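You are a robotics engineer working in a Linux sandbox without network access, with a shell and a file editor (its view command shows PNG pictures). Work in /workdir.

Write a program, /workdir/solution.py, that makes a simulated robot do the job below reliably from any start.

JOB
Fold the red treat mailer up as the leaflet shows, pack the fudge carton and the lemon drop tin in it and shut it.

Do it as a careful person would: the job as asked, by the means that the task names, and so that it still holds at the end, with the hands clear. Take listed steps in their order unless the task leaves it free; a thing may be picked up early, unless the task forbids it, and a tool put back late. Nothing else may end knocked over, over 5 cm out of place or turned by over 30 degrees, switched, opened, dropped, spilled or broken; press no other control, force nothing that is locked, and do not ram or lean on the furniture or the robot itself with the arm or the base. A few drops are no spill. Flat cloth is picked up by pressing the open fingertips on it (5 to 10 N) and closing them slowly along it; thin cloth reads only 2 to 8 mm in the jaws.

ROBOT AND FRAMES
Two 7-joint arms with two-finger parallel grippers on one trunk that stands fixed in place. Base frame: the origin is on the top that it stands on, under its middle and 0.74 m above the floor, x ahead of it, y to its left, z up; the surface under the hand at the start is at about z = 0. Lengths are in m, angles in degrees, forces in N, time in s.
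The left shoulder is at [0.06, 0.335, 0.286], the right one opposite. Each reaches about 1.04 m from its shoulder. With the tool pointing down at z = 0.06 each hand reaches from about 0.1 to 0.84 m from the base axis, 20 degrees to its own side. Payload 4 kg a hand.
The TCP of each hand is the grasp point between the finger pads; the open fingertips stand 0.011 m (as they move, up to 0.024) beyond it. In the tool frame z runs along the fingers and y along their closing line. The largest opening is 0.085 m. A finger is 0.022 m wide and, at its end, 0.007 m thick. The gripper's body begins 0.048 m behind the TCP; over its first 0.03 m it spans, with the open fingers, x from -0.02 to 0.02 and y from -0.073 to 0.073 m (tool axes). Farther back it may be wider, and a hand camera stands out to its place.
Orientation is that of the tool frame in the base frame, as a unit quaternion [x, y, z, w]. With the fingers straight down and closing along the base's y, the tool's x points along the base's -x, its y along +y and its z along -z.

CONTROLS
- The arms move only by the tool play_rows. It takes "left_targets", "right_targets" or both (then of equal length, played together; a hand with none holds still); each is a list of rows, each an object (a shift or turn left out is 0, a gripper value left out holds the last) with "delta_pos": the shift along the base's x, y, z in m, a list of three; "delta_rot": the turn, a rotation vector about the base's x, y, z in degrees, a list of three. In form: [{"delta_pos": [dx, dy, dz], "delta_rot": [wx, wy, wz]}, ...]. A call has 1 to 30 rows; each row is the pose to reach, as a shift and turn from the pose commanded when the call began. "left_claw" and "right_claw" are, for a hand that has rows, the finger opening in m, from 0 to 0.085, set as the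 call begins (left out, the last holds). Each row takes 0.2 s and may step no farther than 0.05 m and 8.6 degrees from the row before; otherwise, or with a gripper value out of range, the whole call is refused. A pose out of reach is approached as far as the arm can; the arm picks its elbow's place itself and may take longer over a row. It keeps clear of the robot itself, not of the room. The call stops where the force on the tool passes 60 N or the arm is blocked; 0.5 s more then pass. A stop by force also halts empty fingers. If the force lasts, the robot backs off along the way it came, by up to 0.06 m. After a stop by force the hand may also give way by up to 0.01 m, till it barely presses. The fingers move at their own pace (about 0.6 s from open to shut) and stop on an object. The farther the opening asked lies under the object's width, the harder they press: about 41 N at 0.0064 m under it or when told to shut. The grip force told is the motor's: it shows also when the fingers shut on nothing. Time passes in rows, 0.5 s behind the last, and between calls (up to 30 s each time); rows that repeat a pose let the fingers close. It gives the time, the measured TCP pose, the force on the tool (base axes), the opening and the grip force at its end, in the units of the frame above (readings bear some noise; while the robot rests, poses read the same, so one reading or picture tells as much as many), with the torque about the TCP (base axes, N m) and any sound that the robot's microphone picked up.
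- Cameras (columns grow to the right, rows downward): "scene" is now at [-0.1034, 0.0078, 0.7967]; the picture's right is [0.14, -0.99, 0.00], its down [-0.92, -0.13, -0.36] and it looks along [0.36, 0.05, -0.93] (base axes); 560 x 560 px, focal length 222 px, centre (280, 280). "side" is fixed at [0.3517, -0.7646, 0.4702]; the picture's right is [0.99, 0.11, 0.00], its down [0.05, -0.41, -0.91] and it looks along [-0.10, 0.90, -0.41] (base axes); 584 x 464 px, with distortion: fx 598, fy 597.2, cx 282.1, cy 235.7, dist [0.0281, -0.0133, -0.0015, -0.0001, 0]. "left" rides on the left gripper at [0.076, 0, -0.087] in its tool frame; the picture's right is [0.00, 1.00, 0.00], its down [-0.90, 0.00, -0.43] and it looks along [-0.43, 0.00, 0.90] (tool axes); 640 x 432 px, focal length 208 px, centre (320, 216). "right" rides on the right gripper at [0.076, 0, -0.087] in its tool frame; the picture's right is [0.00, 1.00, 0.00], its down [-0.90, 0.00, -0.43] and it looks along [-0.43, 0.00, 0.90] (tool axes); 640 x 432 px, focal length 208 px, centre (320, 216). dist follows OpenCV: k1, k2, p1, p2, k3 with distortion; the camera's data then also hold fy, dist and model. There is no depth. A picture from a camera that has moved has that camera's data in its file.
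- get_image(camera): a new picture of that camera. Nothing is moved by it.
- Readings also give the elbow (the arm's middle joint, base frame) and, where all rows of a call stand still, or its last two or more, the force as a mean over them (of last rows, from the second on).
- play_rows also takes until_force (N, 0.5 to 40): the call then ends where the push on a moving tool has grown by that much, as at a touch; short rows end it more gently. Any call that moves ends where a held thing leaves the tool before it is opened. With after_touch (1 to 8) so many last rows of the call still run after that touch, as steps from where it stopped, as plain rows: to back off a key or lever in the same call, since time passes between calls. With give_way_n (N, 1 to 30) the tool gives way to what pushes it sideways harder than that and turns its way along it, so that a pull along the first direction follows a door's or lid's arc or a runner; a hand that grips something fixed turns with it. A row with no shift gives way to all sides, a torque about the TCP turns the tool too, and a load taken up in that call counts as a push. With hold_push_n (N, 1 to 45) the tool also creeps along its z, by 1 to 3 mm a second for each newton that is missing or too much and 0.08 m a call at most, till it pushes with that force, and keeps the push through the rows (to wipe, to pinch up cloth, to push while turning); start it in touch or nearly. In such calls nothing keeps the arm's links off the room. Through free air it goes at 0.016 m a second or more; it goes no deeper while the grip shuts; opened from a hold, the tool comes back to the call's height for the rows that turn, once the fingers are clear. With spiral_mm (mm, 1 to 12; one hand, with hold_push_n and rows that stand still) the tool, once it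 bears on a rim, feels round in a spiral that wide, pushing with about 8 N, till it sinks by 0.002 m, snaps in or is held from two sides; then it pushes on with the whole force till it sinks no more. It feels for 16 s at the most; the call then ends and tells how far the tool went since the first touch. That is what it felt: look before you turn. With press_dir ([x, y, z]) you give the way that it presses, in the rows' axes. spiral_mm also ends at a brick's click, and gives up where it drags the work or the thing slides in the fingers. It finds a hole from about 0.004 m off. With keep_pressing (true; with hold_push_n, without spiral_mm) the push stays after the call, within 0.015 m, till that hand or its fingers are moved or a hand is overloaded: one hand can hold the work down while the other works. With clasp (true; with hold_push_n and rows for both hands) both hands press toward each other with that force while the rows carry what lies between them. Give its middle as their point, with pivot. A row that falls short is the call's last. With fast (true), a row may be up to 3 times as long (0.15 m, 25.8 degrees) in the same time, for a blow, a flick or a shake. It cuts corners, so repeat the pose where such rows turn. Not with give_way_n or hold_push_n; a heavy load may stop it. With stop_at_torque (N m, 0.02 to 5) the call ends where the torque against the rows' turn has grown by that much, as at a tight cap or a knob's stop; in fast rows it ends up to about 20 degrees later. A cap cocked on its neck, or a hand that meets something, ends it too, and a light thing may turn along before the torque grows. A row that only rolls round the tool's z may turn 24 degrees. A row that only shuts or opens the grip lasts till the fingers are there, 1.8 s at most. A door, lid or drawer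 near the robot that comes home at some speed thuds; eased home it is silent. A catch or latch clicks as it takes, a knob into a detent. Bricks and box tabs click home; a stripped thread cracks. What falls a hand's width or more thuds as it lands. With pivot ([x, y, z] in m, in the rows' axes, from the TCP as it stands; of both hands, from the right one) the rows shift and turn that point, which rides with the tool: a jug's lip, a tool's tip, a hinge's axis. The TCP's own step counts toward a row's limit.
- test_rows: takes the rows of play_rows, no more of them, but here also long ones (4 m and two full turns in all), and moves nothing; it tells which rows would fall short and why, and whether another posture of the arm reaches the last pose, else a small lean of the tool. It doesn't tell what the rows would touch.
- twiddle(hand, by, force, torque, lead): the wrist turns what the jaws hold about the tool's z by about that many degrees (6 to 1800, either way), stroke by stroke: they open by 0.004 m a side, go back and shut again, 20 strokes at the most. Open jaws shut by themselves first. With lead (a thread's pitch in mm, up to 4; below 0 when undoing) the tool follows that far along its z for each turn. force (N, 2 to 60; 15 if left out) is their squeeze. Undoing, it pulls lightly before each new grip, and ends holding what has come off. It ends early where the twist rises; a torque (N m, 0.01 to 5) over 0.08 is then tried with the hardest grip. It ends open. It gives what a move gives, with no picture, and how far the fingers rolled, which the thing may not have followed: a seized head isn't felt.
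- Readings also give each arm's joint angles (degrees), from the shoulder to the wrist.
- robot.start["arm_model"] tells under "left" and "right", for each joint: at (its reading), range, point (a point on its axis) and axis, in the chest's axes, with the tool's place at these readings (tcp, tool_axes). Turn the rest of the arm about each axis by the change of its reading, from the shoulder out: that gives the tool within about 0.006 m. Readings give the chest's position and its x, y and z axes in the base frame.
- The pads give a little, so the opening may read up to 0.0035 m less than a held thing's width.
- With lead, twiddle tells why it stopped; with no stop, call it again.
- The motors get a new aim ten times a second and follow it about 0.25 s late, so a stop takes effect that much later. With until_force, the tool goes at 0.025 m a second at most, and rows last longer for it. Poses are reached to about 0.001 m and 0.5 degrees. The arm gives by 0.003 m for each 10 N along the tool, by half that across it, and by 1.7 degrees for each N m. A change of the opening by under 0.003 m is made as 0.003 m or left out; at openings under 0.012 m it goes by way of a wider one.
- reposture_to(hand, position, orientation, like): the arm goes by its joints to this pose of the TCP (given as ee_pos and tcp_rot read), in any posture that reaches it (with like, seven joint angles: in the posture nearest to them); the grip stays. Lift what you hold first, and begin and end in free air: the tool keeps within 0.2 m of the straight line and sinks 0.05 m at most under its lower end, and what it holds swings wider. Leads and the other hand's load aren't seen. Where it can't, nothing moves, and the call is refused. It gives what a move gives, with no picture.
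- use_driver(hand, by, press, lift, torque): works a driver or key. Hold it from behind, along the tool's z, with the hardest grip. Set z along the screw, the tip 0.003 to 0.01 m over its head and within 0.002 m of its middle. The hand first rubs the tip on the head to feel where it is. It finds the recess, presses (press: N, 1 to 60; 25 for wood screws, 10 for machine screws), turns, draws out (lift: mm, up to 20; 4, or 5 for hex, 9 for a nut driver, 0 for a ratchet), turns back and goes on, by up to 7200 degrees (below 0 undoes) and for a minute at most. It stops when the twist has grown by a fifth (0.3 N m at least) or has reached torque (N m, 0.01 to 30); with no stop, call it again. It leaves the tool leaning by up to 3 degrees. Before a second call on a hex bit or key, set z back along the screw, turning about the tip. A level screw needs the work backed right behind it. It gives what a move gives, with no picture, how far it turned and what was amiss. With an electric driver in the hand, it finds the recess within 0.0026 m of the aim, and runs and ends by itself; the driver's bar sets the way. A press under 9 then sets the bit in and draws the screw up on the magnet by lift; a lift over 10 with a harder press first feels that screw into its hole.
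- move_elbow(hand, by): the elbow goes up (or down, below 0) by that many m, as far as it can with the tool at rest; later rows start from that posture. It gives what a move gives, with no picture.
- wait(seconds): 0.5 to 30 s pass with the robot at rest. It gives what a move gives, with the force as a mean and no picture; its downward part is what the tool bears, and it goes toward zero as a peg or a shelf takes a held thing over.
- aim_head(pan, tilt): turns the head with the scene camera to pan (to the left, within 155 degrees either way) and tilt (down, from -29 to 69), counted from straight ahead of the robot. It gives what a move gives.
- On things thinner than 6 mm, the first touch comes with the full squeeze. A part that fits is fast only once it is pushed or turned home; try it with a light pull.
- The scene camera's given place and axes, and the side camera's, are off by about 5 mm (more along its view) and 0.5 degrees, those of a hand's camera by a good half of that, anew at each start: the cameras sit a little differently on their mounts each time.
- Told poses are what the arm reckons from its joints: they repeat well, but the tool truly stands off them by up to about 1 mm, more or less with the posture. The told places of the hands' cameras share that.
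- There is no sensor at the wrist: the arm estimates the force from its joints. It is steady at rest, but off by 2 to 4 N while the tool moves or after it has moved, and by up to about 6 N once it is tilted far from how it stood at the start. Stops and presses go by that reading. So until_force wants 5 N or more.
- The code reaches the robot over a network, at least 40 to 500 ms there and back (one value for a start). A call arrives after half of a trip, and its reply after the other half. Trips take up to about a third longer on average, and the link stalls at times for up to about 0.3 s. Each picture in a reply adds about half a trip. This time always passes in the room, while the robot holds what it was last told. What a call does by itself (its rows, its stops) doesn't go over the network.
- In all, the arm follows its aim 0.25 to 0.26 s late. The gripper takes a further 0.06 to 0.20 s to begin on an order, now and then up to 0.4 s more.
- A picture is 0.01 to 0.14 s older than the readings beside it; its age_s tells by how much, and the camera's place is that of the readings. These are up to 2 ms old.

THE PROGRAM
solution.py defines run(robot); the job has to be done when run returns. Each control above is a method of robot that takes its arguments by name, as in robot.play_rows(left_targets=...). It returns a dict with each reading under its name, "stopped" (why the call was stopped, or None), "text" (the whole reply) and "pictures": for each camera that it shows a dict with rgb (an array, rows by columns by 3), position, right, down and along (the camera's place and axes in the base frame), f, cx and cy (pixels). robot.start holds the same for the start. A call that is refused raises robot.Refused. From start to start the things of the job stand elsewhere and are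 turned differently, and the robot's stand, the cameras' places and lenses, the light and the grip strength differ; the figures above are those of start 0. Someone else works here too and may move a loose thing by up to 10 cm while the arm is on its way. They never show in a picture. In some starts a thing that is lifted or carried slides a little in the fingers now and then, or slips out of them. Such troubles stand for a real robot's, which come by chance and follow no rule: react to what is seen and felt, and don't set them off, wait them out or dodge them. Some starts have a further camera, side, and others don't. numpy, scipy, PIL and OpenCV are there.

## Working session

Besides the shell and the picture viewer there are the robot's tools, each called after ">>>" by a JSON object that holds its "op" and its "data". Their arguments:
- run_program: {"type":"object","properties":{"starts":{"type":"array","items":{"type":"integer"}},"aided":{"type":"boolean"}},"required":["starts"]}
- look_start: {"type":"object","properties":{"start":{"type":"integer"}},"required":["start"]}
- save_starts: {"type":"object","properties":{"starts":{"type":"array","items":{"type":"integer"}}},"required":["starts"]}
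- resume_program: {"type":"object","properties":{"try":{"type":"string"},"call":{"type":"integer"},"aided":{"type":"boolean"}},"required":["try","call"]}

Start 0 reads:
time_s: 0.0
left_ee_pos: [0.4351, 0.1487, 0.3418]
left_tcp_rot: [0.0, 1.0, 0.0, 0.0]
left_force: [0.0, 0.0, 0.0]
left_torque: [0.0, 0.0, 0.0]
left_gripper_width: 0.0853
left_grasp_force: 0.0
left_joint angles: [1.1, 17.6, -34.2, 82.3, 9.9, 83.1, 144.8]
left_elbow: [0.184, 0.334, 0.688]
right_ee_pos: [0.4181, -0.1921, 0.3372]
right_tcp_rot: [0.0, 1.0, 0.001, 0.001]
right_force: [0.0, 0.0, 0.0]
right_torque: [0.0, 0.0, 0.0]
right_gripper_width: 0.0853
right_grasp_force: 0.0
right_joint angles: [-17.6, 15.8, -50.5, 88.5, 12.2, 81.3, 146.4]
right_elbow: [0.1619, -0.3709, 0.6919]
chest position: [0.0001, 0.0001, 0.2858]
chest axes: [[1.0, -0.0002, 0.0], [0.0002, 1.0, 0.0], [0.0, 0.0, 1.0]]
head pan, tilt: [7.8, 68.8]
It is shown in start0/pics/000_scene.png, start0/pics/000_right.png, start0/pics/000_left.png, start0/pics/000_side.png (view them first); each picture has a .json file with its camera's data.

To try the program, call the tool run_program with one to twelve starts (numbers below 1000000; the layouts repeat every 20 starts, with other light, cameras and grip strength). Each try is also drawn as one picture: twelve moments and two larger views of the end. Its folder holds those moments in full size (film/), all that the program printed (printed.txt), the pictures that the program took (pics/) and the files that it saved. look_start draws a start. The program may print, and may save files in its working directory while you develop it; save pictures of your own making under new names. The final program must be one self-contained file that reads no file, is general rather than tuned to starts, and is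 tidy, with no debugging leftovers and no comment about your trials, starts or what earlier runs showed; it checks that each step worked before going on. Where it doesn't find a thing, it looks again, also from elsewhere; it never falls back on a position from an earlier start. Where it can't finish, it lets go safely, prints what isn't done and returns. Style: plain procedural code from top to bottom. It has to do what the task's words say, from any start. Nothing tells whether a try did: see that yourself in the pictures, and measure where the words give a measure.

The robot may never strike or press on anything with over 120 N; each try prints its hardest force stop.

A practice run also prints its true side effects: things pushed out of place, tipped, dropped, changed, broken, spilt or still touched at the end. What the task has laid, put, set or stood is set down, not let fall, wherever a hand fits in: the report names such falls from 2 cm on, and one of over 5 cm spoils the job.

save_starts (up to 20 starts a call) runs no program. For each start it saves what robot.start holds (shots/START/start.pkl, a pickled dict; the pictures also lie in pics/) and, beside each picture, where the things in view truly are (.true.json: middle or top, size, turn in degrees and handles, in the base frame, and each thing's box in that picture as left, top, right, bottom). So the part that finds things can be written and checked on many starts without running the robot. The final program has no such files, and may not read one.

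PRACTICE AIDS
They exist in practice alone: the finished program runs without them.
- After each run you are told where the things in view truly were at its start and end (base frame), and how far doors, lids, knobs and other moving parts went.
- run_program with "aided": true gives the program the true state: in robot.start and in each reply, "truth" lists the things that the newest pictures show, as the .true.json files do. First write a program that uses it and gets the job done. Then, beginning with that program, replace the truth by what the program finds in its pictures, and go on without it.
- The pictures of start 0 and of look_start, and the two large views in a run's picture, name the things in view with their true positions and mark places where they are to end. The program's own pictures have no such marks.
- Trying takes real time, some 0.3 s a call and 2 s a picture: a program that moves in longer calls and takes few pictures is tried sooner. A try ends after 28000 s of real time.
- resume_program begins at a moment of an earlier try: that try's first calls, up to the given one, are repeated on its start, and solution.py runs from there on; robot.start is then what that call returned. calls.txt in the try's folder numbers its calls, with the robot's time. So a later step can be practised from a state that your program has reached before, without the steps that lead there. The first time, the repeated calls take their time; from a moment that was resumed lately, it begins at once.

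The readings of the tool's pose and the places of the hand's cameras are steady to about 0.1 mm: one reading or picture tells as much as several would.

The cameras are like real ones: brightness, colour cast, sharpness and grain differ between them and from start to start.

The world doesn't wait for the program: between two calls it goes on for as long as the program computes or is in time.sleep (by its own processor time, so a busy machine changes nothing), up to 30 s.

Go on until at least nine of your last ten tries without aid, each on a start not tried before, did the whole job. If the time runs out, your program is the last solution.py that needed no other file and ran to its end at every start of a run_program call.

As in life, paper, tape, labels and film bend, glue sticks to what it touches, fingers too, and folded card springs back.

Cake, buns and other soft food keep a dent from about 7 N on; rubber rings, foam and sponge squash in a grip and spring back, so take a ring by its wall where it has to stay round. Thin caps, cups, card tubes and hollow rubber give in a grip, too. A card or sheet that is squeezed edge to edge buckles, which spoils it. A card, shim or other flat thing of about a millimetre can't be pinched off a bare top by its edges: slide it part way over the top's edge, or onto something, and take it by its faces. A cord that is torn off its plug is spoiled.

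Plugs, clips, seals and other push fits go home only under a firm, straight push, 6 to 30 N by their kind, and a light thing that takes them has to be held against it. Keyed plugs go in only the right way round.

```bash
cd /workdir; ls -laR . | head -50; cat start0/pics/*.json; nproc; free -g; python3 -V; pip list 2>/dev/null
```

```text
.:
total 16
drwxr-xr-x  4 agent agent 4096 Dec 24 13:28 .
drwxr-xr-x 22 root  root  4096 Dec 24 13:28 ..
drwxr-xr-x  2 agent agent 4096 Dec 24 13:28 pics
drwxr-xr-x  3 agent agent 4096 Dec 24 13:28 start0

./pics:
total 8
drwxr-xr-x 2 agent agent 4096 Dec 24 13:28 .
drwxr-xr-x 4 agent agent 4096 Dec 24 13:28 ..

./start0:
total 12
drwxr-xr-x 3 agent agent 4096 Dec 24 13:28 .
drwxr-xr-x 4 agent agent 4096 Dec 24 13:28 ..
drwxr-xr-x 2 agent agent 4096 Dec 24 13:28 pics

./start0/pics:
total 1680
drwxr-xr-x 2 agent agent   4096 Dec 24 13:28 .
drwxr-xr-x 3 agent agent   4096 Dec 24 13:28 ..
-rw-r--r-- 1 agent agent    195 Jan  1  1970 000_left.json
-rw-r--r-- 1 agent agent 371065 Jan  1  1970 000_left.png
-rw-r--r-- 1 agent agent    196 Jan  1  1970 000_right.json
-rw-r--r-- 1 agent agent 378104 Jan  1  1970 000_right.png
-rw-r--r-- 1 agent agent    197 Jan  1  1970 000_scene.json
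-rw-r--r-- 1 agent agent 506823 Jan  1  1970 000_scene.png
-rw-r--r-- 1 agent agent    278 Jan  1  1970 000_side.json
-rw-r--r-- 1 agent agent 430553 Jan  1  1970 000_side.png
{"position": [0.3597, 0.1482, 0.4289], "right": [-0.0004, 1.0, 0.0003], "down": [0.9023, 0.0002, 0.4309], "along": [0.4309, 0.0005, -0.9023], "f": 208.5, "cx": 320.0, "cy": 216.0, "age_s": 0.048}{"position": [0.3421, -0.192, 0.4227], "right": [-0.0008, 1.0, 0.0024], "down": [0.9019, -0.0003, 0.4321], "along": [0.4321, 0.0025, -0.9019], "f": 208.5, "cx": 320.0, "cy": 216.0, "age_s": 0.025}{"position": [-0.1034, 0.0078, 0.7967], "right": [0.1361, -0.9907, 0.0], "down": [-0.9234, -0.1268, -0.3624], "along": [0.359, 0.0493, -0.932], "f": 222.0, "cx": 280.0, "cy": 280.0, "age_s": 0.031}{"position": [0.3517, -0.7646, 0.4702], "right": [0.9936, 0.1126, 0.0], "down": [0.0467, -0.4118, -0.9101], "along": [-0.1025, 0.9043, -0.4144], "f": 598.0, "cx": 282.1, "cy": 235.7, "fy": 597.2, "dist": [0.0281, -0.0133, -0.0015, -0.0001, 0], "model": "radial", "age_s": 0.084}2
               total        used        free      shared  buff/cache   available
Mem:               3           0           3           0           0           3
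Swap:              0           0           0
Python 3.13.15
```

View /workdir/start0/pics/000_scene.png

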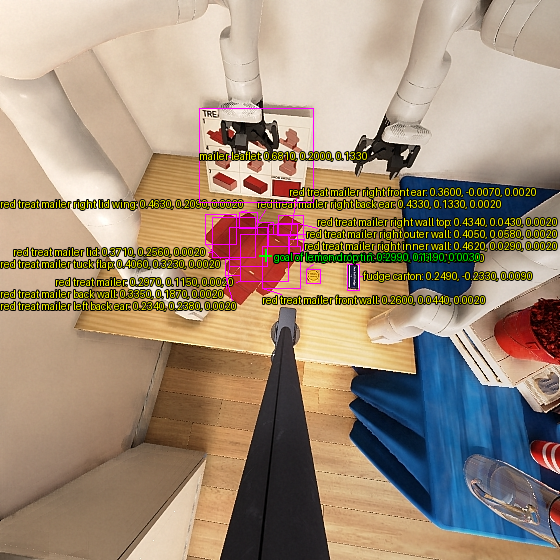

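View /workdir/start0/pics/000_right.png

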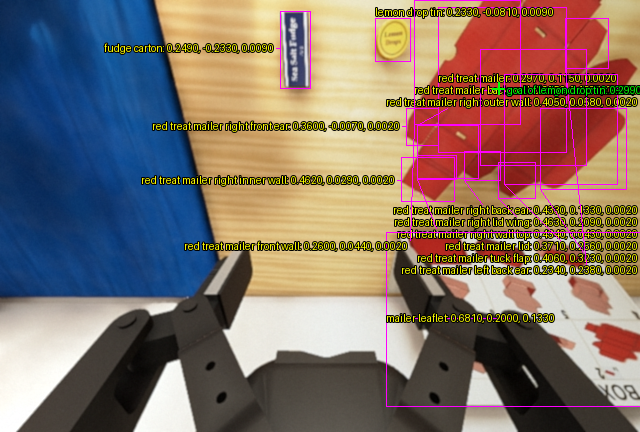

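View /workdir/start0/pics/000_left.png

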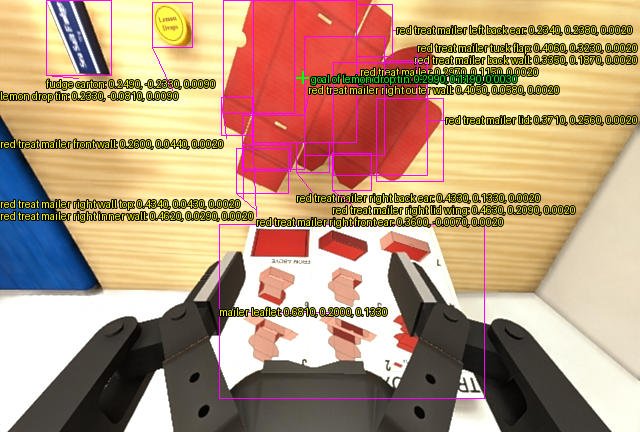

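View /workdir/start0/pics/000_side.png

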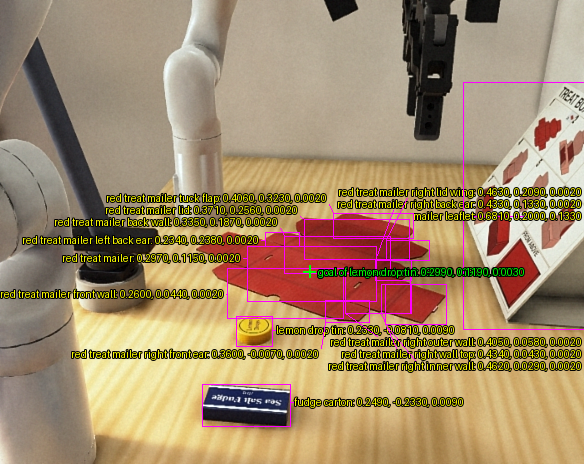

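>>> {"op": "save_starts", "data": {"starts": [0,1,2,3,4,5,6,7,8,9,10,11,12,13,14,15,16,17,18,19]}}

```text
shots/0: start.pkl, pics/000_scene.true.json, pics/000_right.true.json, pics/000_left.true.json, pics/000_side.true.json
shots/1: start.pkl, pics/000_scene.true.json, pics/000_right.true.json, pics/000_left.true.json, pics/000_side.true.json
shots/2: start.pkl, pics/000_scene.true.json, pics/000_right.true.json, pics/000_left.true.json, pics/000_side.true.json
shots/3: start.pkl, pics/000_scene.true.json, pics/000_right.true.json, pics/000_left.true.json, pics/000_side.true.json
shots/4: start.pkl, pics/000_scene.true.json, pics/000_right.true.json, pics/000_left.true.json, pics/000_side.true.json
shots/5: start.pkl, pics/000_scene.true.json, pics/000_right.true.json, pics/000_left.true.json, pics/000_side.true.json
shots/6: start.pkl, pics/000_scene.true.json, pics/000_right.true.json, pics/000_left.true.json, pics/000_side.true.json
shots/7: start.pkl, pics/000_scene.true.json, pics/000_right.true.json, pics/000_left.true.json, pics/000_side.true.json
shots/8: start.pkl, pics/000_scene.true.json, pics/000_right.true.json, pics/000_left.true.json, pics/000_side.true.json
shots/9: start.pkl, pics/000_scene.true.json, pics/000_right.true.json, pics/000_left.true.json, pics/000_side.true.json
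shots/10: start.pkl, pics/000_scene.true.json, pics/000_right.true.json, pics/000_left.true.json, pics/000_side.true.json
shots/11: start.pkl, pics/000_scene.true.json, pics/000_right.true.json, pics/000_left.true.json, pics/000_side.true.json
shots/12: start.pkl, pics/000_scene.true.json, pics/000_right.true.json, pics/000_left.true.json, pics/000_side.true.json
shots/13: start.pkl, pics/000_scene.true.json, pics/000_right.true.json, pics/000_left.true.json, pics/000_side.true.json
shots/14: start.pkl, pics/000_scene.true.json, pics/000_right.true.json, pics/000_left.true.json, pics/000_side.true.json
shots/15: start.pkl, pics/000_scene.true.json, pics/000_right.true.json, pics/000_left.true.json, pics/000_side.true.json
shots/16: start.pkl, pics/000_scene.true.json, pics/000_right.true.json, pics/000_left.true.json, pics/000_side.true.json
shots/17: start.pkl, pics/000_scene.true.json, pics/000_right.true.json, pics/000_left.true.json, pics/000_side.true.json
shots/18: start.pkl, pics/000_scene.true.json, pics/000_right.true.json, pics/000_left.true.json, pics/000_side.true.json
shots/19: start.pkl, pics/000_scene.true.json, pics/000_right.true.json, pics/000_left.true.json, pics/000_side.true.json
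```

```bash
cd /workdir; ls shots/0 shots/0/pics; cat shots/0/pics/000_scene.true.json; echo; cat shots/0/pics/000_side.true.json; python3 -c "
import pickle
s=pickle.load(open('shots/0/start.pkl','rb'))
for k,v in s.items():
    if k=='pictures':
        for c,p in v.items(): print(c,{a:(b if a!='rgb' else b.shape) for a,b in p.items()})
    else: print(k,v)
"
```

```text
shots/0:
pics
start.pkl

shots/0/pics:
000_left.json
000_left.png
000_left.true.json
000_right.json
000_right.png
000_right.true.json
000_scene.json
000_scene.png
000_scene.true.json
000_side.json
000_side.png
000_side.true.json
{"time_s": 0.0, "things": [{"name": "red treat mailer", "centre": [0.297, 0.115, 0.002], "size": [0.186, 0.103, 0.003], "yaw": -28.0, "tilt": 0, "foot_top_z": [0.0, 0.003], "box": [240, 234, 288, 281]}, {"name": "fudge carton", "centre": [0.249, -0.233, 0.009], "size": [0.095, 0.042, 0.018], "yaw": -180.0, "tilt": 0, "foot_top_z": [0.0, 0.018], "box": [347, 264, 359, 290]}, {"name": "red treat mailer inside", "top": [0.299, 0.119, 0.003], "size": [0.142, 0.076], "yaw": -28.0}, {"name": "lemon drop tin", "centre": [0.233, -0.081, 0.009], "size": [0.051, 0.051, 0.017], "yaw": 96.0, "tilt": 0, "foot_top_z": [0.0, 0.017], "box": [306, 269, 320, 283]}, {"name": "red treat mailer right back ear", "centre": [0.433, 0.133, 0.002], "handles": [[0.447, 0.122, 0.002]], "moves": "turns", "axis": [-0.47, -0.89, 0.0], "pivot": [0.414, 0.145, 0.002], "now": 0.0, "shut_open": [90.0, 0.0], "box": [257, 222, 273, 234]}, {"name": "red treat mailer right lid wing", "centre": [0.463, 0.209, 0.002], "handles": [[0.485, 0.209, 0.002]], "moves": "turns", "axis": [-0.47, -0.89, 0.0], "pivot": [0.443, 0.217, 0.002], "now": 0.0, "shut_open": [90.0, 0.0], "box": [239, 212, 257, 228]}, {"name": "red treat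 mailer right outer wall", "centre": [0.405, 0.058, 0.002], "moves": "turns", "axis": [-0.47, -0.89, 0.0], "pivot": [0.38, 0.072, 0.002], "now": -0.0, "shut_open": [90.0, 0.0], "box": [268, 224, 297, 246]}, {"name": "red treat mailer right wall top", "centre": [0.434, 0.043, 0.002], "moves": "turns", "axis": [-0.47, -0.89, 0.0], "pivot": [0.431, 0.045, 0.002], "now": -0.0, "shut_open": [90.0, 0.0], "box": [277, 223, 297, 235]}, {"name": "mailer leaflet", "centre": [0.681, 0.2, 0.133], "size": [0.42, 0.193, 0.265], "yaw": -91.0, "tilt": 0, "foot_top_z": [0.0, 0.265], "box": [199, 108, 313, 202]}, {"name": "red treat mailer back wall", "centre": [0.335, 0.187, 0.002], "moves": "turns", "axis": [0.89, -0.47, 0.0], "pivot": [0.321, 0.161, 0.002], "now": -0.0, "shut_open": [90.0, 0.0], "box": [229, 227, 267, 266]}, {"name": "red treat mailer right inner wall", "centre": [0.462, 0.029, 0.002], "handles": [[0.48, 0.019, 0.002]], "moves": "turns", "axis": [-0.47, -0.89, 0.0], "pivot": [0.437, 0.042, 0.002], "now": -0.0, "shut_open": [90.0, 0.0], "box": [278, 215, 303, 234]}, {"name": "red treat mailer lid", "centre": [0.371, 0.256, 0.002], "moves": "turns", "axis": [0.89, -0.47, 0.0], "pivot": [0.348, 0.212, 0.002], "now": -0.0, "shut_open": [90.0, 0.0], "box": [212, 217, 255, 257]}, {"name": "red treat mailer right front ear", "centre": [0.36, -0.007, 0.002], "handles": [[0.377, -0.011, 0.002]], "moves": "turns", "axis": [-0.47, -0.89, 0.0], "pivot": [0.339, 0.002, 0.002], "now": -0.0, "shut_open": [90.0, 0.0], "box": [289, 239, 303, 253]}, {"name": "red treat mailer tuck flap", "centre": [0.406, 0.323, 0.002], "handles": [[0.414, 0.339, 0.002]], "moves": "turns", "axis": [0.89, -0.47, 0.0], "pivot": [0.394, 0.3, 0.002], "now": -0.0, "shut_open": [90.0, 0.0], "box": [205, 214,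 236, 244]}, {"name": "red treat mailer front wall", "centre": [0.26, 0.044, 0.002], "moves": "turns", "axis": [-0.89, 0.47, 0.0], "pivot": [0.273, 0.07, 0.002], "now": 0.0, "shut_open": [90.0, 0.0], "box": [262, 246, 300, 288]}, {"name": "red treat mailer left back ear", "centre": [0.234, 0.238, 0.002], "handles": [[0.218, 0.242, 0.002]], "moves": "turns", "axis": [0.47, 0.89, 0.0], "pivot": [0.255, 0.229, 0.002], "now": 0.0, "shut_open": [90.0, 0.0], "box": [225, 259, 240, 275]}]}
{"time_s": 0.0, "things": [{"name": "red treat mailer", "centre": [0.297, 0.115, 0.002], "size": [0.186, 0.103, 0.003], "yaw": -28.0, "tilt": 0, "foot_top_z": [0.0, 0.003], "box": [247, 246, 376, 301]}, {"name": "fudge carton", "centre": [0.249, -0.233, 0.009], "size": [0.095, 0.042, 0.018], "yaw": -180.0, "tilt": 0, "foot_top_z": [0.0, 0.018], "box": [202, 384, 290, 426]}, {"name": "red treat mailer inside", "top": [0.299, 0.119, 0.003], "size": [0.142, 0.076], "yaw": -28.0}, {"name": "lemon drop tin", "centre": [0.233, -0.081, 0.009], "size": [0.051, 0.051, 0.017], "yaw": 96.0, "tilt": 0, "foot_top_z": [0.0, 0.017], "box": [236, 316, 272, 346]}, {"name": "red treat mailer right back ear", "centre": [0.433, 0.133, 0.002], "handles": [[0.447, 0.122, 0.002]], "moves": "turns", "axis": [-0.47, -0.89, 0.0], "pivot": [0.414, 0.145, 0.002], "now": 0.0, "shut_open": [90.0, 0.0], "box": [375, 260, 411, 280]}, {"name": "red treat mailer right lid wing", "centre": [0.463, 0.209, 0.002], "handles": [[0.485, 0.209, 0.002]], "moves": "turns", "axis": [-0.47, -0.89, 0.0], "pivot": [0.443, 0.217, 0.002], "now": 0.0, "shut_open": [90.0, 0.0], "box": [386, 240, 429, 260]}, {"name": "red treat mailer right outer wall", "centre": [0.405, 0.058, 0.002], "moves": "turns", "axis": [-0.47, -0.89, 0.0], "pivot": [0.38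, 0.072, 0.002], "now": -0.0, "shut_open": [90.0, 0.0], "box": [345, 273, 410, 313]}, {"name": "red treat mailer right wall top", "centre": [0.434, 0.043, 0.002], "moves": "turns", "axis": [-0.47, -0.89, 0.0], "pivot": [0.431, 0.045, 0.002], "now": -0.0, "shut_open": [90.0, 0.0], "box": [381, 284, 411, 313]}, {"name": "mailer leaflet", "centre": [0.681, 0.2, 0.133], "size": [0.42, 0.193, 0.265], "yaw": -91.0, "tilt": 0, "foot_top_z": [0.0, 0.265], "box": [463, 82, 586, 329]}, {"name": "red treat mailer back wall", "centre": [0.335, 0.187, 0.002], "moves": "turns", "axis": [0.89, -0.47, 0.0], "pivot": [0.321, 0.161, 0.002], "now": -0.0, "shut_open": [90.0, 0.0], "box": [284, 236, 390, 273]}, {"name": "red treat mailer right inner wall", "centre": [0.462, 0.029, 0.002], "handles": [[0.48, 0.019, 0.002]], "moves": "turns", "axis": [-0.47, -0.89, 0.0], "pivot": [0.437, 0.042, 0.002], "now": -0.0, "shut_open": [90.0, 0.0], "box": [385, 284, 446, 324]}, {"name": "red treat mailer lid", "centre": [0.371, 0.256, 0.002], "moves": "turns", "axis": [0.89, -0.47, 0.0], "pivot": [0.348, 0.212, 0.002], "now": -0.0, "shut_open": [90.0, 0.0], "box": [304, 219, 409, 259]}, {"name": "red treat mailer right front ear", "centre": [0.36, -0.007, 0.002], "handles": [[0.377, -0.011, 0.002]], "moves": "turns", "axis": [-0.47, -0.89, 0.0], "pivot": [0.339, 0.002, 0.002], "now": -0.0, "shut_open": [90.0, 0.0], "box": [325, 300, 369, 322]}, {"name": "red treat mailer tuck flap", "centre": [0.406, 0.323, 0.002], "handles": [[0.414, 0.339, 0.002]], "moves": "turns", "axis": [0.89, -0.47, 0.0], "pivot": [0.394, 0.3, 0.002], "now": -0.0, "shut_open": [90.0, 0.0], "box": [333, 213, 413, 238]}, {"name": "red treat mailer front wall", "centre": [0.26, 0.044, 0.002], "moves": "turns", "axis": [-0.89, 0.47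, 0.0], "pivot": [0.273, 0.07, 0.002], "now": 0.0, "shut_open": [90.0, 0.0], "box": [227, 268, 343, 318]}, {"name": "red treat mailer left back ear", "centre": [0.234, 0.238, 0.002], "handles": [[0.218, 0.242, 0.002]], "moves": "turns", "axis": [0.47, 0.89, 0.0], "pivot": [0.255, 0.229, 0.002], "now": 0.0, "shut_open": [90.0, 0.0], "box": [265, 232, 299, 246]}]}stopped None
text time_s: 0.0
left_ee_pos: [0.4351, 0.1487, 0.3418]
left_tcp_rot: [0.0, 1.0, 0.0, 0.0]
left_force: [0.0, 0.0, 0.0]
left_torque: [0.0, 0.0, 0.0]
left_gripper_width: 0.0853
left_grasp_force: 0.0
left_joint angles: [1.1, 17.6, -34.2, 82.3, 9.9, 83.1, 144.8]
left_elbow: [0.184, 0.334, 0.688]
right_ee_pos: [0.4181, -0.1921, 0.3372]
right_tcp_rot: [0.0, 1.0, 0.001, 0.001]
right_force: [0.0, 0.0, 0.0]
right_torque: [0.0, 0.0, 0.0]
right_gripper_width: 0.0853
right_grasp_force: 0.0
right_joint angles: [-17.6, 15.8, -50.5, 88.5, 12.2, 81.3, 146.4]
right_elbow: [0.1619, -0.3709, 0.6919]
chest position: [0.0001, 0.0001, 0.2858]
chest axes: [[1.0, -0.0002, 0.0], [0.0002, 1.0, 0.0], [0.0, 0.0, 1.0]]
head pan, tilt: [7.8, 68.8]
time_s 0.0
left_ee_pos [0.4351, 0.1487, 0.3418]
left_tcp_rot [0.0, 1.0, 0.0, 0.0]
left_force [0.0, 0.0, 0.0]
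left_torque [0.0, 0.0, 0.0]
left_gripper_width 0.0853
left_grasp_force 0.0
left_joint angles [1.1, 17.6, -34.2, 82.3, 9.9, 83.1, 144.8]
left_elbow [0.184, 0.334, 0.688]
right_ee_pos [0.4181, -0.1921, 0.3372]
right_tcp_rot [0.0, 1.0, 0.001, 0.001]
right_force [0.0, 0.0, 0.0]
right_torque [0.0, 0.0, 0.0]
right_gripper_width 0.0853
right_grasp_force 0.0
right_joint angles [-17.6, 15.8, -50.5, 88.5, 12.2, 81.3, 146.4]
right_elbow [0.1619, -0.3709, 0.6919]
chest position [0.0001, 0.0001, 0.2858]
chest axes [[1.0, -0.0002, 0.0], [0.0002, 1.0, 0.0], [0.0, 0.0, 1.0]]
head pan, tilt [7.8, 68.8]
scene {'position': array([-0.1034,  0.0078,  0.7967]), 'right': array([ 0.1361, -0.9907,  0.    ]), 'down': array([-0.9234, -0.1268, -0.3624]), 'along': array([ 0.359 ,  0.0493, -0.932 ]), 'f': 222.0, 'cx': 280.0, 'cy': 280.0, 'age_s': 0.031, 'rgb': (560, 560, 3)}
right {'position': array([ 0.3421, -0.192 ,  0.4227]), 'right': array([-8.0e-04,  1.0e+00,  2.4e-03]), 'down': array([ 9.019e-01, -3.000e-04,  4.321e-01]), 'along': array([ 0.4321,  0.0025, -0.9019]), 'f': 208.5, 'cx': 320.0, 'cy': 216.0, 'age_s': 0.025, 'rgb': (432, 640, 3)}
left {'position': array([0.3597, 0.1482, 0.4289]), 'right': array([-4.e-04,  1.e+00,  3.e-04]), 'down': array([9.023e-01, 2.000e-04, 4.309e-01]), 'along': array([ 4.309e-01,  5.000e-04, -9.023e-01]), 'f': 208.5, 'cx': 320.0, 'cy': 216.0, 'age_s': 0.048, 'rgb': (432, 640, 3)}
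side {'position': array([ 0.3517, -0.7646,  0.4702]), 'right': array([0.9936, 0.1126, 0.    ]), 'down': array([ 0.0467, -0.4118, -0.9101]), 'along': array([-0.1025,  0.9043, -0.4144]), 'f': 598.0, 'cx': 282.1, 'cy': 235.7, 'fy': 597.2, 'dist': array([ 0.0281, -0.0133, -0.0015, -0.0001,  0.    ]), 'model': 'radial', 'age_s': 0.084, 'rgb': (464, 584, 3)}
arm_model {'left': {'at': [1.15, 17.63, -34.16, 82.27, 9.88, 83.07, 144.77], 'range': [[-175.0, 175.0], [-126.0, 126.0], [-175.0, 175.0], [2.0, 145.0], [-175.0, 175.0], [-117.0, 117.0], [-175.0, 175.0]], 'point': [[0.06, 0.33, -0.1283], [0.0601, 0.3354, 0.0], [0.1239, 0.3405, 0.2005], [0.1841, 0.334, 0.4021], [0.3496, 0.2094, 0.3782], [0.4354, 0.1486, 0.3654], [0.4354, 0.1484, 0.198]], 'axis': [[0.0, 0.0, -1.0], [0.02, 0.9998, 0.0], [0.3028, -0.0061, 0.9531], [0.5516, 0.8166, -0.17], [0.8109, -0.5727, -0.1202], [0.577, 0.8168, 0.0003], [0.0006, 0.0, -1.0]], 'slides': [False, False, False, False, False, False, False], 'tcp': [0.4355, 0.1484, 0.0559], 'tool_axes': [[-1.0, 0.0001, -0.0006], [0.0001, 1.0, 0.0], [0.0006, 0.0, -1.0]]}, 'right': {'at': [-17.6, 15.78, -50.48, 88.52, 12.21, 81.33, 146.36], 'range': [[-175.0, 175.0], [-126.0, 126.0], [-175.0, 175.0], [2.0, 145.0], [-175.0, 175.0], [-117.0, 117.0], [-175.0, 175.0]], 'point': [[0.06, -0.33, -0.1283], [0.0584, -0.3351, 0.0], [0.111, -0.3585, 0.2025], [0.1622, -0.3705, 0.4063], [0.3306, -0.251, 0.3767], [0.4177, -0.1928, 0.3611], [0.4179, -0.1923, 0.1936]], 'axis': [[0.0, 0.0, 1.0], [0.3023, 0.9532, 0.0], [-0.2592, 0.0822, -0.9623], [-0.5152, 0.831, 0.2098], [-0.8233, -0.5479, 0.1481], [-0.5539, 0.8326, 0.0007], [-0.0019, -0.0021, 1.0]], 'slides': [False, False, False, False, False, False, False], 'tcp': [0.4182, -0.192, 0.0516], 'tool_axes': [[-1.0, 0.0, -0.0019], [0.0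, 1.0, 0.0021], [0.0019, 0.0021, -1.0]]}}
```

```bash
cd /workdir; cat > summ.py <<'E'
import json,glob,pickle,numpy as np
for s in range(20):
    T={}
    for f in glob.glob(f'shots/{s}/pics/*.true.json'):
        for t in json.load(open(f))['things']: T[t['name']]=t
    st=pickle.load(open(f'shots/{s}/start.pkl','rb'))
    print(s, list(st['pictures']), st['head pan, tilt'], st['left_ee_pos'],st['right_ee_pos'],st['chest position'], np.round(st['pictures']['scene']['position'],3), st['pictures']['scene']['f'],st['pictures']['left']['f'],st['pictures']['right']['f'])
    for n,t in T.items():
        if 'moves' in t: continue
        print('    ',n,t.get('centre',t.get('top')),t['size'],t['yaw'])
E
python3 summ.py
python3 -c "
from PIL import Image
W=Image.new('RGB',(5*400,4*400))
for s in range(20):
    im=Image.open(f'shots/{s}/pics/000_scene.png').crop((130,80,430,380)).resize((400,400),Image.LANCZOS)
    W.paste(im,((s%5)*400,(s//5)*400))
W.save('all.png')
"
```

```text
0 ['scene', 'right', 'left', 'side'] [7.8, 68.8] [0.4351, 0.1487, 0.3418] [0.4181, -0.1921, 0.3372] [0.0001, 0.0001, 0.2858] [-0.103  0.008  0.797] 222.0 208.5 208.5
     red treat mailer [0.297, 0.115, 0.002] [0.186, 0.103, 0.003] -28.0
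     fudge carton [0.249, -0.233, 0.009] [0.095, 0.042, 0.018] -180.0
     red treat mailer inside [0.299, 0.119, 0.003] [0.142, 0.076] -28.0
     lemon drop tin [0.233, -0.081, 0.009] [0.051, 0.051, 0.017] 96.0
     mailer leaflet [0.681, 0.2, 0.133] [0.42, 0.193, 0.265] -91.0
1 ['scene', 'right', 'left', 'side'] [-10.6, 63.9] [0.3719, -0.0559, 0.34] [0.4623, -0.5937, 0.2551] [-0.0001, 0.0, 0.2858] [-0.098 -0.012  0.802] 279.4 208.5 208.5
     red treat mailer [0.201, -0.024, 0.002] [0.186, 0.103, 0.003] -136.0
     fudge carton [0.197, -0.305, 0.009] [0.095, 0.042, 0.018] -114.0
     red treat mailer inside [0.204, -0.027, 0.003] [0.142, 0.076] -136.0
     lemon drop tin [0.383, -0.338, 0.009] [0.051, 0.051, 0.017] -173.0
     mailer leaflet [0.623, -0.082, 0.133] [0.42, 0.193, 0.265] -84.0
2 ['scene', 'right', 'left', 'side'] [-2.7, 68.8] [0.4427, 0.1246, 0.2622] [0.5012, -0.2087, 0.2469] [0.0002, 0.0001, 0.2859] [-0.103 -0.003  0.797] 215.7 208.5 208.5
     red treat mailer [0.272, -0.136, 0.002] [0.186, 0.103, 0.003] 63.0
     fudge carton [0.098, 0.208, 0.009] [0.095, 0.042, 0.018] 16.0
     red treat mailer inside [0.269, -0.134, 0.003] [0.142, 0.076] 63.0
     lemon drop tin [0.201, 0.141, 0.009] [0.051, 0.051, 0.017] -149.0
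3 ['scene', 'right', 'left', 'side'] [-6.5, 61.9] [0.4998, 0.3228, 0.3004] [0.4424, -0.1281, 0.2838] [0.0001, -0.0001, 0.2858] [-0.094 -0.008  0.804] 274.6 208.5 208.5
     red treat mailer [0.322, 0.154, 0.002] [0.186, 0.103, 0.003] 83.0
     fudge carton [0.222, -0.066, 0.009] [0.095, 0.042, 0.018] -23.0
     red treat mailer inside [0.318, 0.154, 0.003] [0.142, 0.076] 83.0
     lemon drop tin [0.216, -0.198, 0.009] [0.051, 0.051, 0.017] 118.0
     mailer leaflet [0.658, 0.115, 0.133] [0.42, 0.193, 0.265] -82.0
4 ['scene', 'right', 'left', 'side'] [-10.2, 62.9] [0.4533, 0.0776, 0.3346] [0.4531, -0.3005, 0.3309] [0.0, 0.0, 0.286] [-0.096 -0.012  0.803] 237.7 208.5 208.5
     red treat mailer [0.285, -0.172, 0.002] [0.186, 0.103, 0.003] 70.0
     fudge carton [0.381, 0.161, 0.009] [0.095, 0.042, 0.018] 78.0
     red treat mailer inside [0.281, -0.171, 0.003] [0.142, 0.076] 70.0
     lemon drop tin [0.249, 0.097, 0.009] [0.051, 0.051, 0.017] -16.0
5 ['scene', 'right', 'left', 'side'] [-5.2, 56.9] [0.5066, 0.3112, 0.236] [0.5106, -0.1849, 0.2373] [-0.0, 0.0001, 0.2856] [-0.088 -0.007  0.81 ] 228.5 208.5 208.5
     red treat mailer [0.249, 0.139, 0.002] [0.186, 0.103, 0.003] -96.0
     fudge carton [0.251, -0.114, 0.009] [0.095, 0.042, 0.018] -162.0
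     red treat mailer inside [0.253, 0.138, 0.003] [0.142, 0.076] -96.0
     lemon drop tin [0.362, -0.204, 0.009] [0.051, 0.051, 0.017] 10.0
     mailer leaflet [0.699, 0.212, 0.133] [0.42, 0.193, 0.265] -91.0
6 ['scene', 'right', 'left', 'side'] [1.4, 58.1] [0.4766, 0.2612, 0.259] [0.4871, -0.24, 0.3053] [0.0001, -0.0001, 0.2858] [-0.089  0.002  0.809] 261.1 208.5 208.5
     red treat mailer [0.32, 0.131, 0.002] [0.186, 0.103, 0.003] 101.0
     fudge carton [0.194, -0.201, 0.009] [0.095, 0.042, 0.018] -158.0
     red treat mailer inside [0.316, 0.13, 0.003] [0.142, 0.076] 101.0
     lemon drop tin [0.412, -0.16, 0.009] [0.051, 0.051, 0.017] 172.0
     mailer leaflet [0.637, 0.252, 0.133] [0.42, 0.193, 0.265] -74.0
7 ['scene', 'right', 'left', 'side'] [-6.1, 52.8] [0.4116, 0.2048, 0.309] [0.4973, -0.2203, 0.2476] [0.0001, 0.0001, 0.2858] [-0.084 -0.008  0.815] 228.0 208.5 208.5
     red treat mailer [0.375, 0.115, 0.002] [0.186, 0.103, 0.003] 40.0
     fudge carton [0.456, -0.075, 0.009] [0.095, 0.042, 0.018] 88.0
     red treat mailer inside [0.372, 0.118, 0.003] [0.142, 0.076] 40.0
     lemon drop tin [0.208, -0.129, 0.009] [0.051, 0.051, 0.017] -114.0
     mailer leaflet [0.669, 0.186, 0.133] [0.42, 0.193, 0.265] -95.0
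8 ['scene', 'right', 'left', 'side'] [-4.1, 68.8] [0.4043, 0.2202, 0.3386] [0.4459, -0.1138, 0.2605] [0.0002, 0.0002, 0.2857] [-0.103 -0.004  0.797] 261.2 208.5 208.5
     red treat mailer [0.256, 0.175, 0.002] [0.186, 0.103, 0.003] -113.0
     fudge carton [0.435, -0.175, 0.009] [0.095, 0.042, 0.018] 79.0
     red treat mailer inside [0.26, 0.174, 0.003] [0.142, 0.076] -113.0
     lemon drop tin [0.137, -0.165, 0.009] [0.051, 0.051, 0.017] -24.0
     mailer leaflet [0.674, 0.091, 0.133] [0.42, 0.193, 0.265] -93.0
9 ['scene', 'right', 'left', 'side'] [6.3, 60.0] [0.4683, 0.2757, 0.3204] [0.4565, -0.0568, 0.2832] [0.0001, 0.0001, 0.2858] [-0.092  0.008  0.806] 283.5 208.5 208.5
     red treat mailer [0.198, 0.223, 0.002] [0.186, 0.103, 0.003] -93.0
     fudge carton [0.365, -0.12, 0.009] [0.095, 0.042, 0.018] -76.0
     red treat mailer inside [0.202, 0.223, 0.003] [0.142, 0.076] -93.0
     lemon drop tin [0.425, -0.264, 0.009] [0.051, 0.051, 0.017] 50.0
     mailer leaflet [0.677, 0.15, 0.133] [0.42, 0.193, 0.265] -96.0
10 ['scene', 'right', 'left', 'side'] [10.3, 68.1] [0.4622, 0.2861, 0.3349] [0.4345, -0.1519, 0.2789] [0.0, -0.0, 0.2858] [-0.103  0.01   0.797] 238.8 208.5 208.5
     red treat mailer [0.386, 0.141, 0.002] [0.186, 0.103, 0.003] 106.0
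     fudge carton [0.384, -0.13, 0.009] [0.095, 0.042, 0.018] -89.0
     red treat mailer inside [0.382, 0.14, 0.003] [0.142, 0.076] 106.0
     lemon drop tin [0.132, -0.115, 0.009] [0.051, 0.051, 0.017] -180.0
     mailer leaflet [0.638, 0.146, 0.133] [0.42, 0.193, 0.265] -84.0
11 ['scene', 'right', 'left', 'side'] [-6.3, 52.9] [0.4371, 0.1441, 0.3089] [0.4881, -0.2416, 0.2576] [0.0001, -0.0001, 0.2861] [-0.084 -0.008  0.815] 225.9 208.5 208.5
     red treat mailer [0.297, 0.151, 0.002] [0.186, 0.103, 0.003] -168.0
     fudge carton [0.238, -0.227, 0.009] [0.095, 0.042, 0.018] -161.0
     red treat mailer inside [0.298, 0.147, 0.003] [0.142, 0.076] -168.0
     lemon drop tin [0.352, -0.206, 0.009] [0.051, 0.051, 0.017] 160.0
     mailer leaflet [0.67, -0.01, 0.133] [0.42, 0.193, 0.265] -85.0
12 ['scene', 'right', 'left', 'side'] [-8.5, 68.8] [0.4913, 0.2324, 0.2335] [0.5001, -0.2127, 0.2632] [-0.0001, -0.0001, 0.2859] [-0.103 -0.008  0.797] 254.1 208.5 208.5
     red treat mailer [0.291, 0.125, 0.002] [0.186, 0.103, 0.003] -27.0
     fudge carton [0.349, -0.066, 0.009] [0.095, 0.042, 0.018] 177.0
     red treat mailer inside [0.293, 0.128, 0.003] [0.142, 0.076] -27.0
     lemon drop tin [0.251, -0.192, 0.009] [0.051, 0.051, 0.017] -142.0
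     mailer leaflet [0.663, 0.154, 0.133] [0.42, 0.193, 0.265] -94.0
13 ['scene', 'right', 'left', 'side'] [-22.5, 60.1] [0.3726, -0.0557, 0.2519] [0.417, -0.5621, 0.2873] [0.0001, 0.0001, 0.2858] [-0.097 -0.026  0.806] 290.2 208.5 208.5
     red treat mailer [0.36, -0.087, 0.002] [0.186, 0.103, 0.003] -29.0
     fudge carton [0.44, -0.376, 0.009] [0.095, 0.042, 0.018] -93.0
     red treat mailer inside [0.362, -0.084, 0.003] [0.142, 0.076] -29.0
     lemon drop tin [0.256, -0.338, 0.009] [0.051, 0.051, 0.017] -63.0
14 ['scene', 'right', 'left', 'side'] [-37.6, 52.4] [0.4523, -0.0811, 0.2789] [0.5035, -0.5591, 0.2509] [-0.0001, 0.0002, 0.2856] [-0.099 -0.047  0.816] 243.0 208.5 208.5
     red treat mailer [0.362, -0.13, 0.002] [0.186, 0.103, 0.003] 122.0
     fudge carton [0.378, -0.386, 0.009] [0.095, 0.042, 0.018] -95.0
     red treat mailer inside [0.359, -0.132, 0.003] [0.142, 0.076] 122.0
     lemon drop tin [0.223, -0.417, 0.009] [0.051, 0.051, 0.017] 44.0
     mailer leaflet [0.639, -0.118, 0.133] [0.42, 0.193, 0.265] -92.0
15 ['scene', 'right', 'left', 'side'] [7.3, 60.2] [0.5045, 0.2766, 0.3] [0.448, -0.1043, 0.3113] [-0.0, 0.0001, 0.2857] [-0.092  0.009  0.806] 234.4 208.5 208.5
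     red treat mailer [0.331, 0.129, 0.002] [0.186, 0.103, 0.003] -166.0
     fudge carton [0.215, -0.122, 0.009] [0.095, 0.042, 0.018] 36.0
     red treat mailer inside [0.332, 0.125, 0.003] [0.142, 0.076] -166.0
     lemon drop tin [0.554, -0.109, 0.009] [0.051, 0.051, 0.017] -11.0
     mailer leaflet [0.699, 0.175, 0.133] [0.42, 0.193, 0.265] -90.0
16 ['scene', 'right', 'left', 'side'] [-18.9, 62.1] [0.5378, -0.0796, 0.3108] [0.3842, -0.5618, 0.2391] [0.0002, -0.0001, 0.2857] [-0.098 -0.021  0.804] 249.9 208.5 208.5
     red treat mailer [0.238, -0.101, 0.002] [0.186, 0.103, 0.003] -118.0
     fudge carton [0.434, -0.335, 0.009] [0.095, 0.042, 0.018] 150.0
     red treat mailer inside [0.241, -0.103, 0.003] [0.142, 0.076] -118.0
     lemon drop tin [0.207, -0.329, 0.009] [0.051, 0.051, 0.017] 12.0
     mailer leaflet [0.627, -0.093, 0.133] [0.42, 0.193, 0.265] -93.0
17 ['scene', 'right', 'left', 'side'] [-5.8, 59.2] [0.4145, 0.2, 0.3408] [0.4217, -0.1835, 0.3285] [0.0001, -0.0, 0.2857] [-0.091 -0.007  0.807] 245.4 208.5 208.5
     red treat mailer [0.271, 0.098, 0.002] [0.186, 0.103, 0.003] -82.0
     fudge carton [0.256, -0.17, 0.009] [0.095, 0.042, 0.018] -50.0
     red treat mailer inside [0.275, 0.098, 0.003] [0.142, 0.076] -82.0
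     lemon drop tin [0.398, -0.135, 0.009] [0.051, 0.051, 0.017] 88.0
     mailer leaflet [0.692, 0.151, 0.133] [0.42, 0.193, 0.265] -88.0
18 ['scene', 'right', 'left', 'side'] [7.4, 55.9] [0.4693, 0.2734, 0.2373] [0.4352, -0.1487, 0.2848] [0.0001, 0.0001, 0.2859] [-0.088  0.01   0.811] 247.1 208.5 208.5
     red treat mailer [0.546, 0.045, 0.002] [0.186, 0.103, 0.003] 155.0
     fudge carton [0.248, -0.135, 0.009] [0.095, 0.042, 0.018] -148.0
     red treat mailer inside [0.545, 0.042, 0.003] [0.142, 0.076] 155.0
     lemon drop tin [0.225, 0.217, 0.009] [0.051, 0.051, 0.017] 30.0
     mailer leaflet [0.48, -0.33, 0.133] [0.42, 0.193, 0.265] 180.0
19 ['scene', 'right', 'left', 'side'] [5.5, 63.0] [0.5231, 0.3458, 0.2613] [0.4381, -0.14, 0.2737] [0.0, 0.0, 0.2858] [-0.096  0.006  0.803] 229.7 208.5 208.5
     red treat mailer [0.181, 0.139, 0.002] [0.186, 0.103, 0.003] -87.0
     fudge carton [0.377, -0.255, 0.009] [0.095, 0.042, 0.018] -32.0
     red treat mailer inside [0.185, 0.139, 0.003] [0.142, 0.076] -87.0
     lemon drop tin [0.5, 0.014, 0.009] [0.051, 0.051, 0.017] -55.0
     mailer leaflet [0.684, 0.238, 0.133] [0.42, 0.193, 0.265] -93.0
```

View /workdir/all.png

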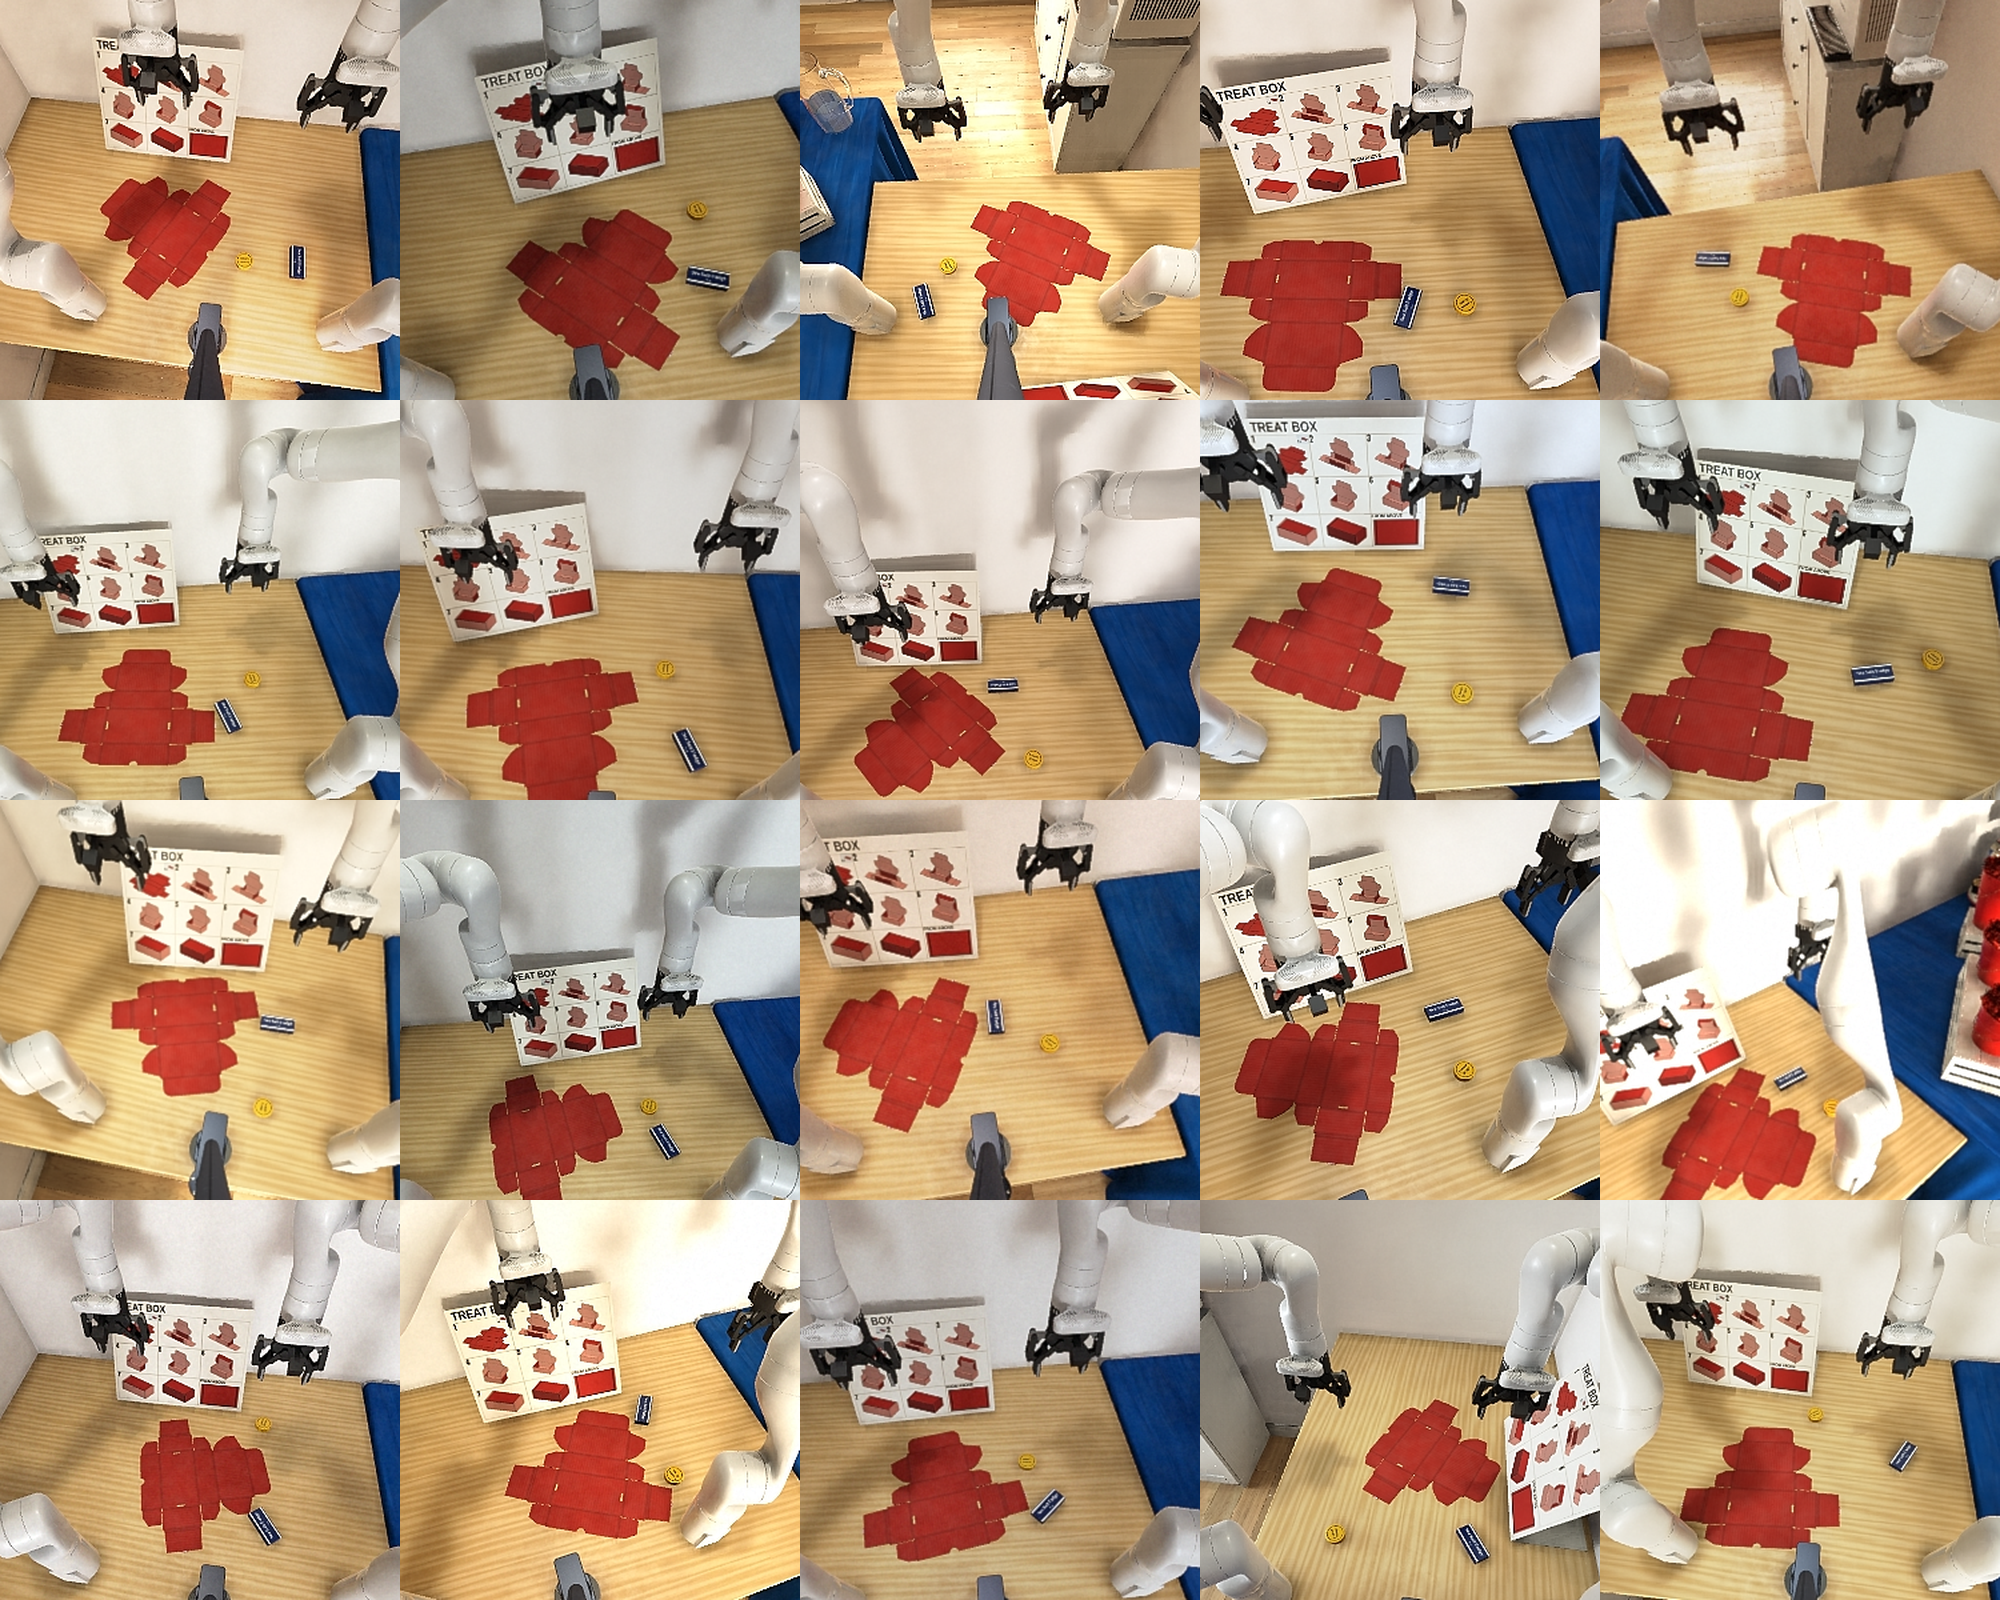

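```bash
mkdir -p /workdir/dev; cd /workdir; cat > solution.py <<'E'
import numpy as np
from scipy.spatial.transform import Rotation as Ro
from PIL import Image
import pickle
def run(robot):
    r=robot.start
    cur={h:(np.array(r[h+'_ee_pos']),Ro.from_quat(r[h+'_tcp_rot'])) for h in('left','right')}
    def go(h,p,R,**k):
        p0,R0=cur[h]
        rv=(R*R0.inv()).as_rotvec(degrees=True)
        n=int(max(np.linalg.norm(p-p0)/0.04,np.linalg.norm(rv)/8))+1
        rows=[dict(delta_pos=list((p-p0)*(i+1)/n),delta_rot=list(rv*(i+1)/n)) for i in range(n)]
        r=robot.play_rows(**{h+'_targets':rows},**k)
        cur[h]=(p,R)
        print(r['text']); print(list(r['pictures']))
        return r
    D=Ro.from_quat([0,1,0,0])
    go('left',np.array([0.50,0.2,0.2]),Ro.from_euler('y',-25,degrees=True)*D,left_claw=0.085)
    r=robot.get_image(camera='left'); print(r['text'])
    go('left',np.array([0.54,0.3,0.17]),Ro.from_euler('y',-25,degrees=True)*D)
    robot.get_image(camera='left')
    go('left',np.array([0.54,0.1,0.17]),Ro.from_euler('y',-25,degrees=True)*D)
    robot.get_image(camera='left')
    go('left',np.array([0.54,0.2,0.10]),Ro.from_euler('y',-25,degrees=True)*D)
    robot.get_image(camera='left')
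    go('left',np.array([0.33,0.16,0.15]),Ro.from_euler('y',25,degrees=True)*D)
    robot.get_image(camera='left')
    go('left',np.array([0.33,0.16,0.15]),Ro.from_euler('y',25,degrees=True)*D,left_claw=0.0)
    robot.wait(seconds=1)
    robot.get_image(camera='left')
    robot.get_image(camera='side')
    robot.get_image(camera='scene')
E
```

```text
(no output)
```

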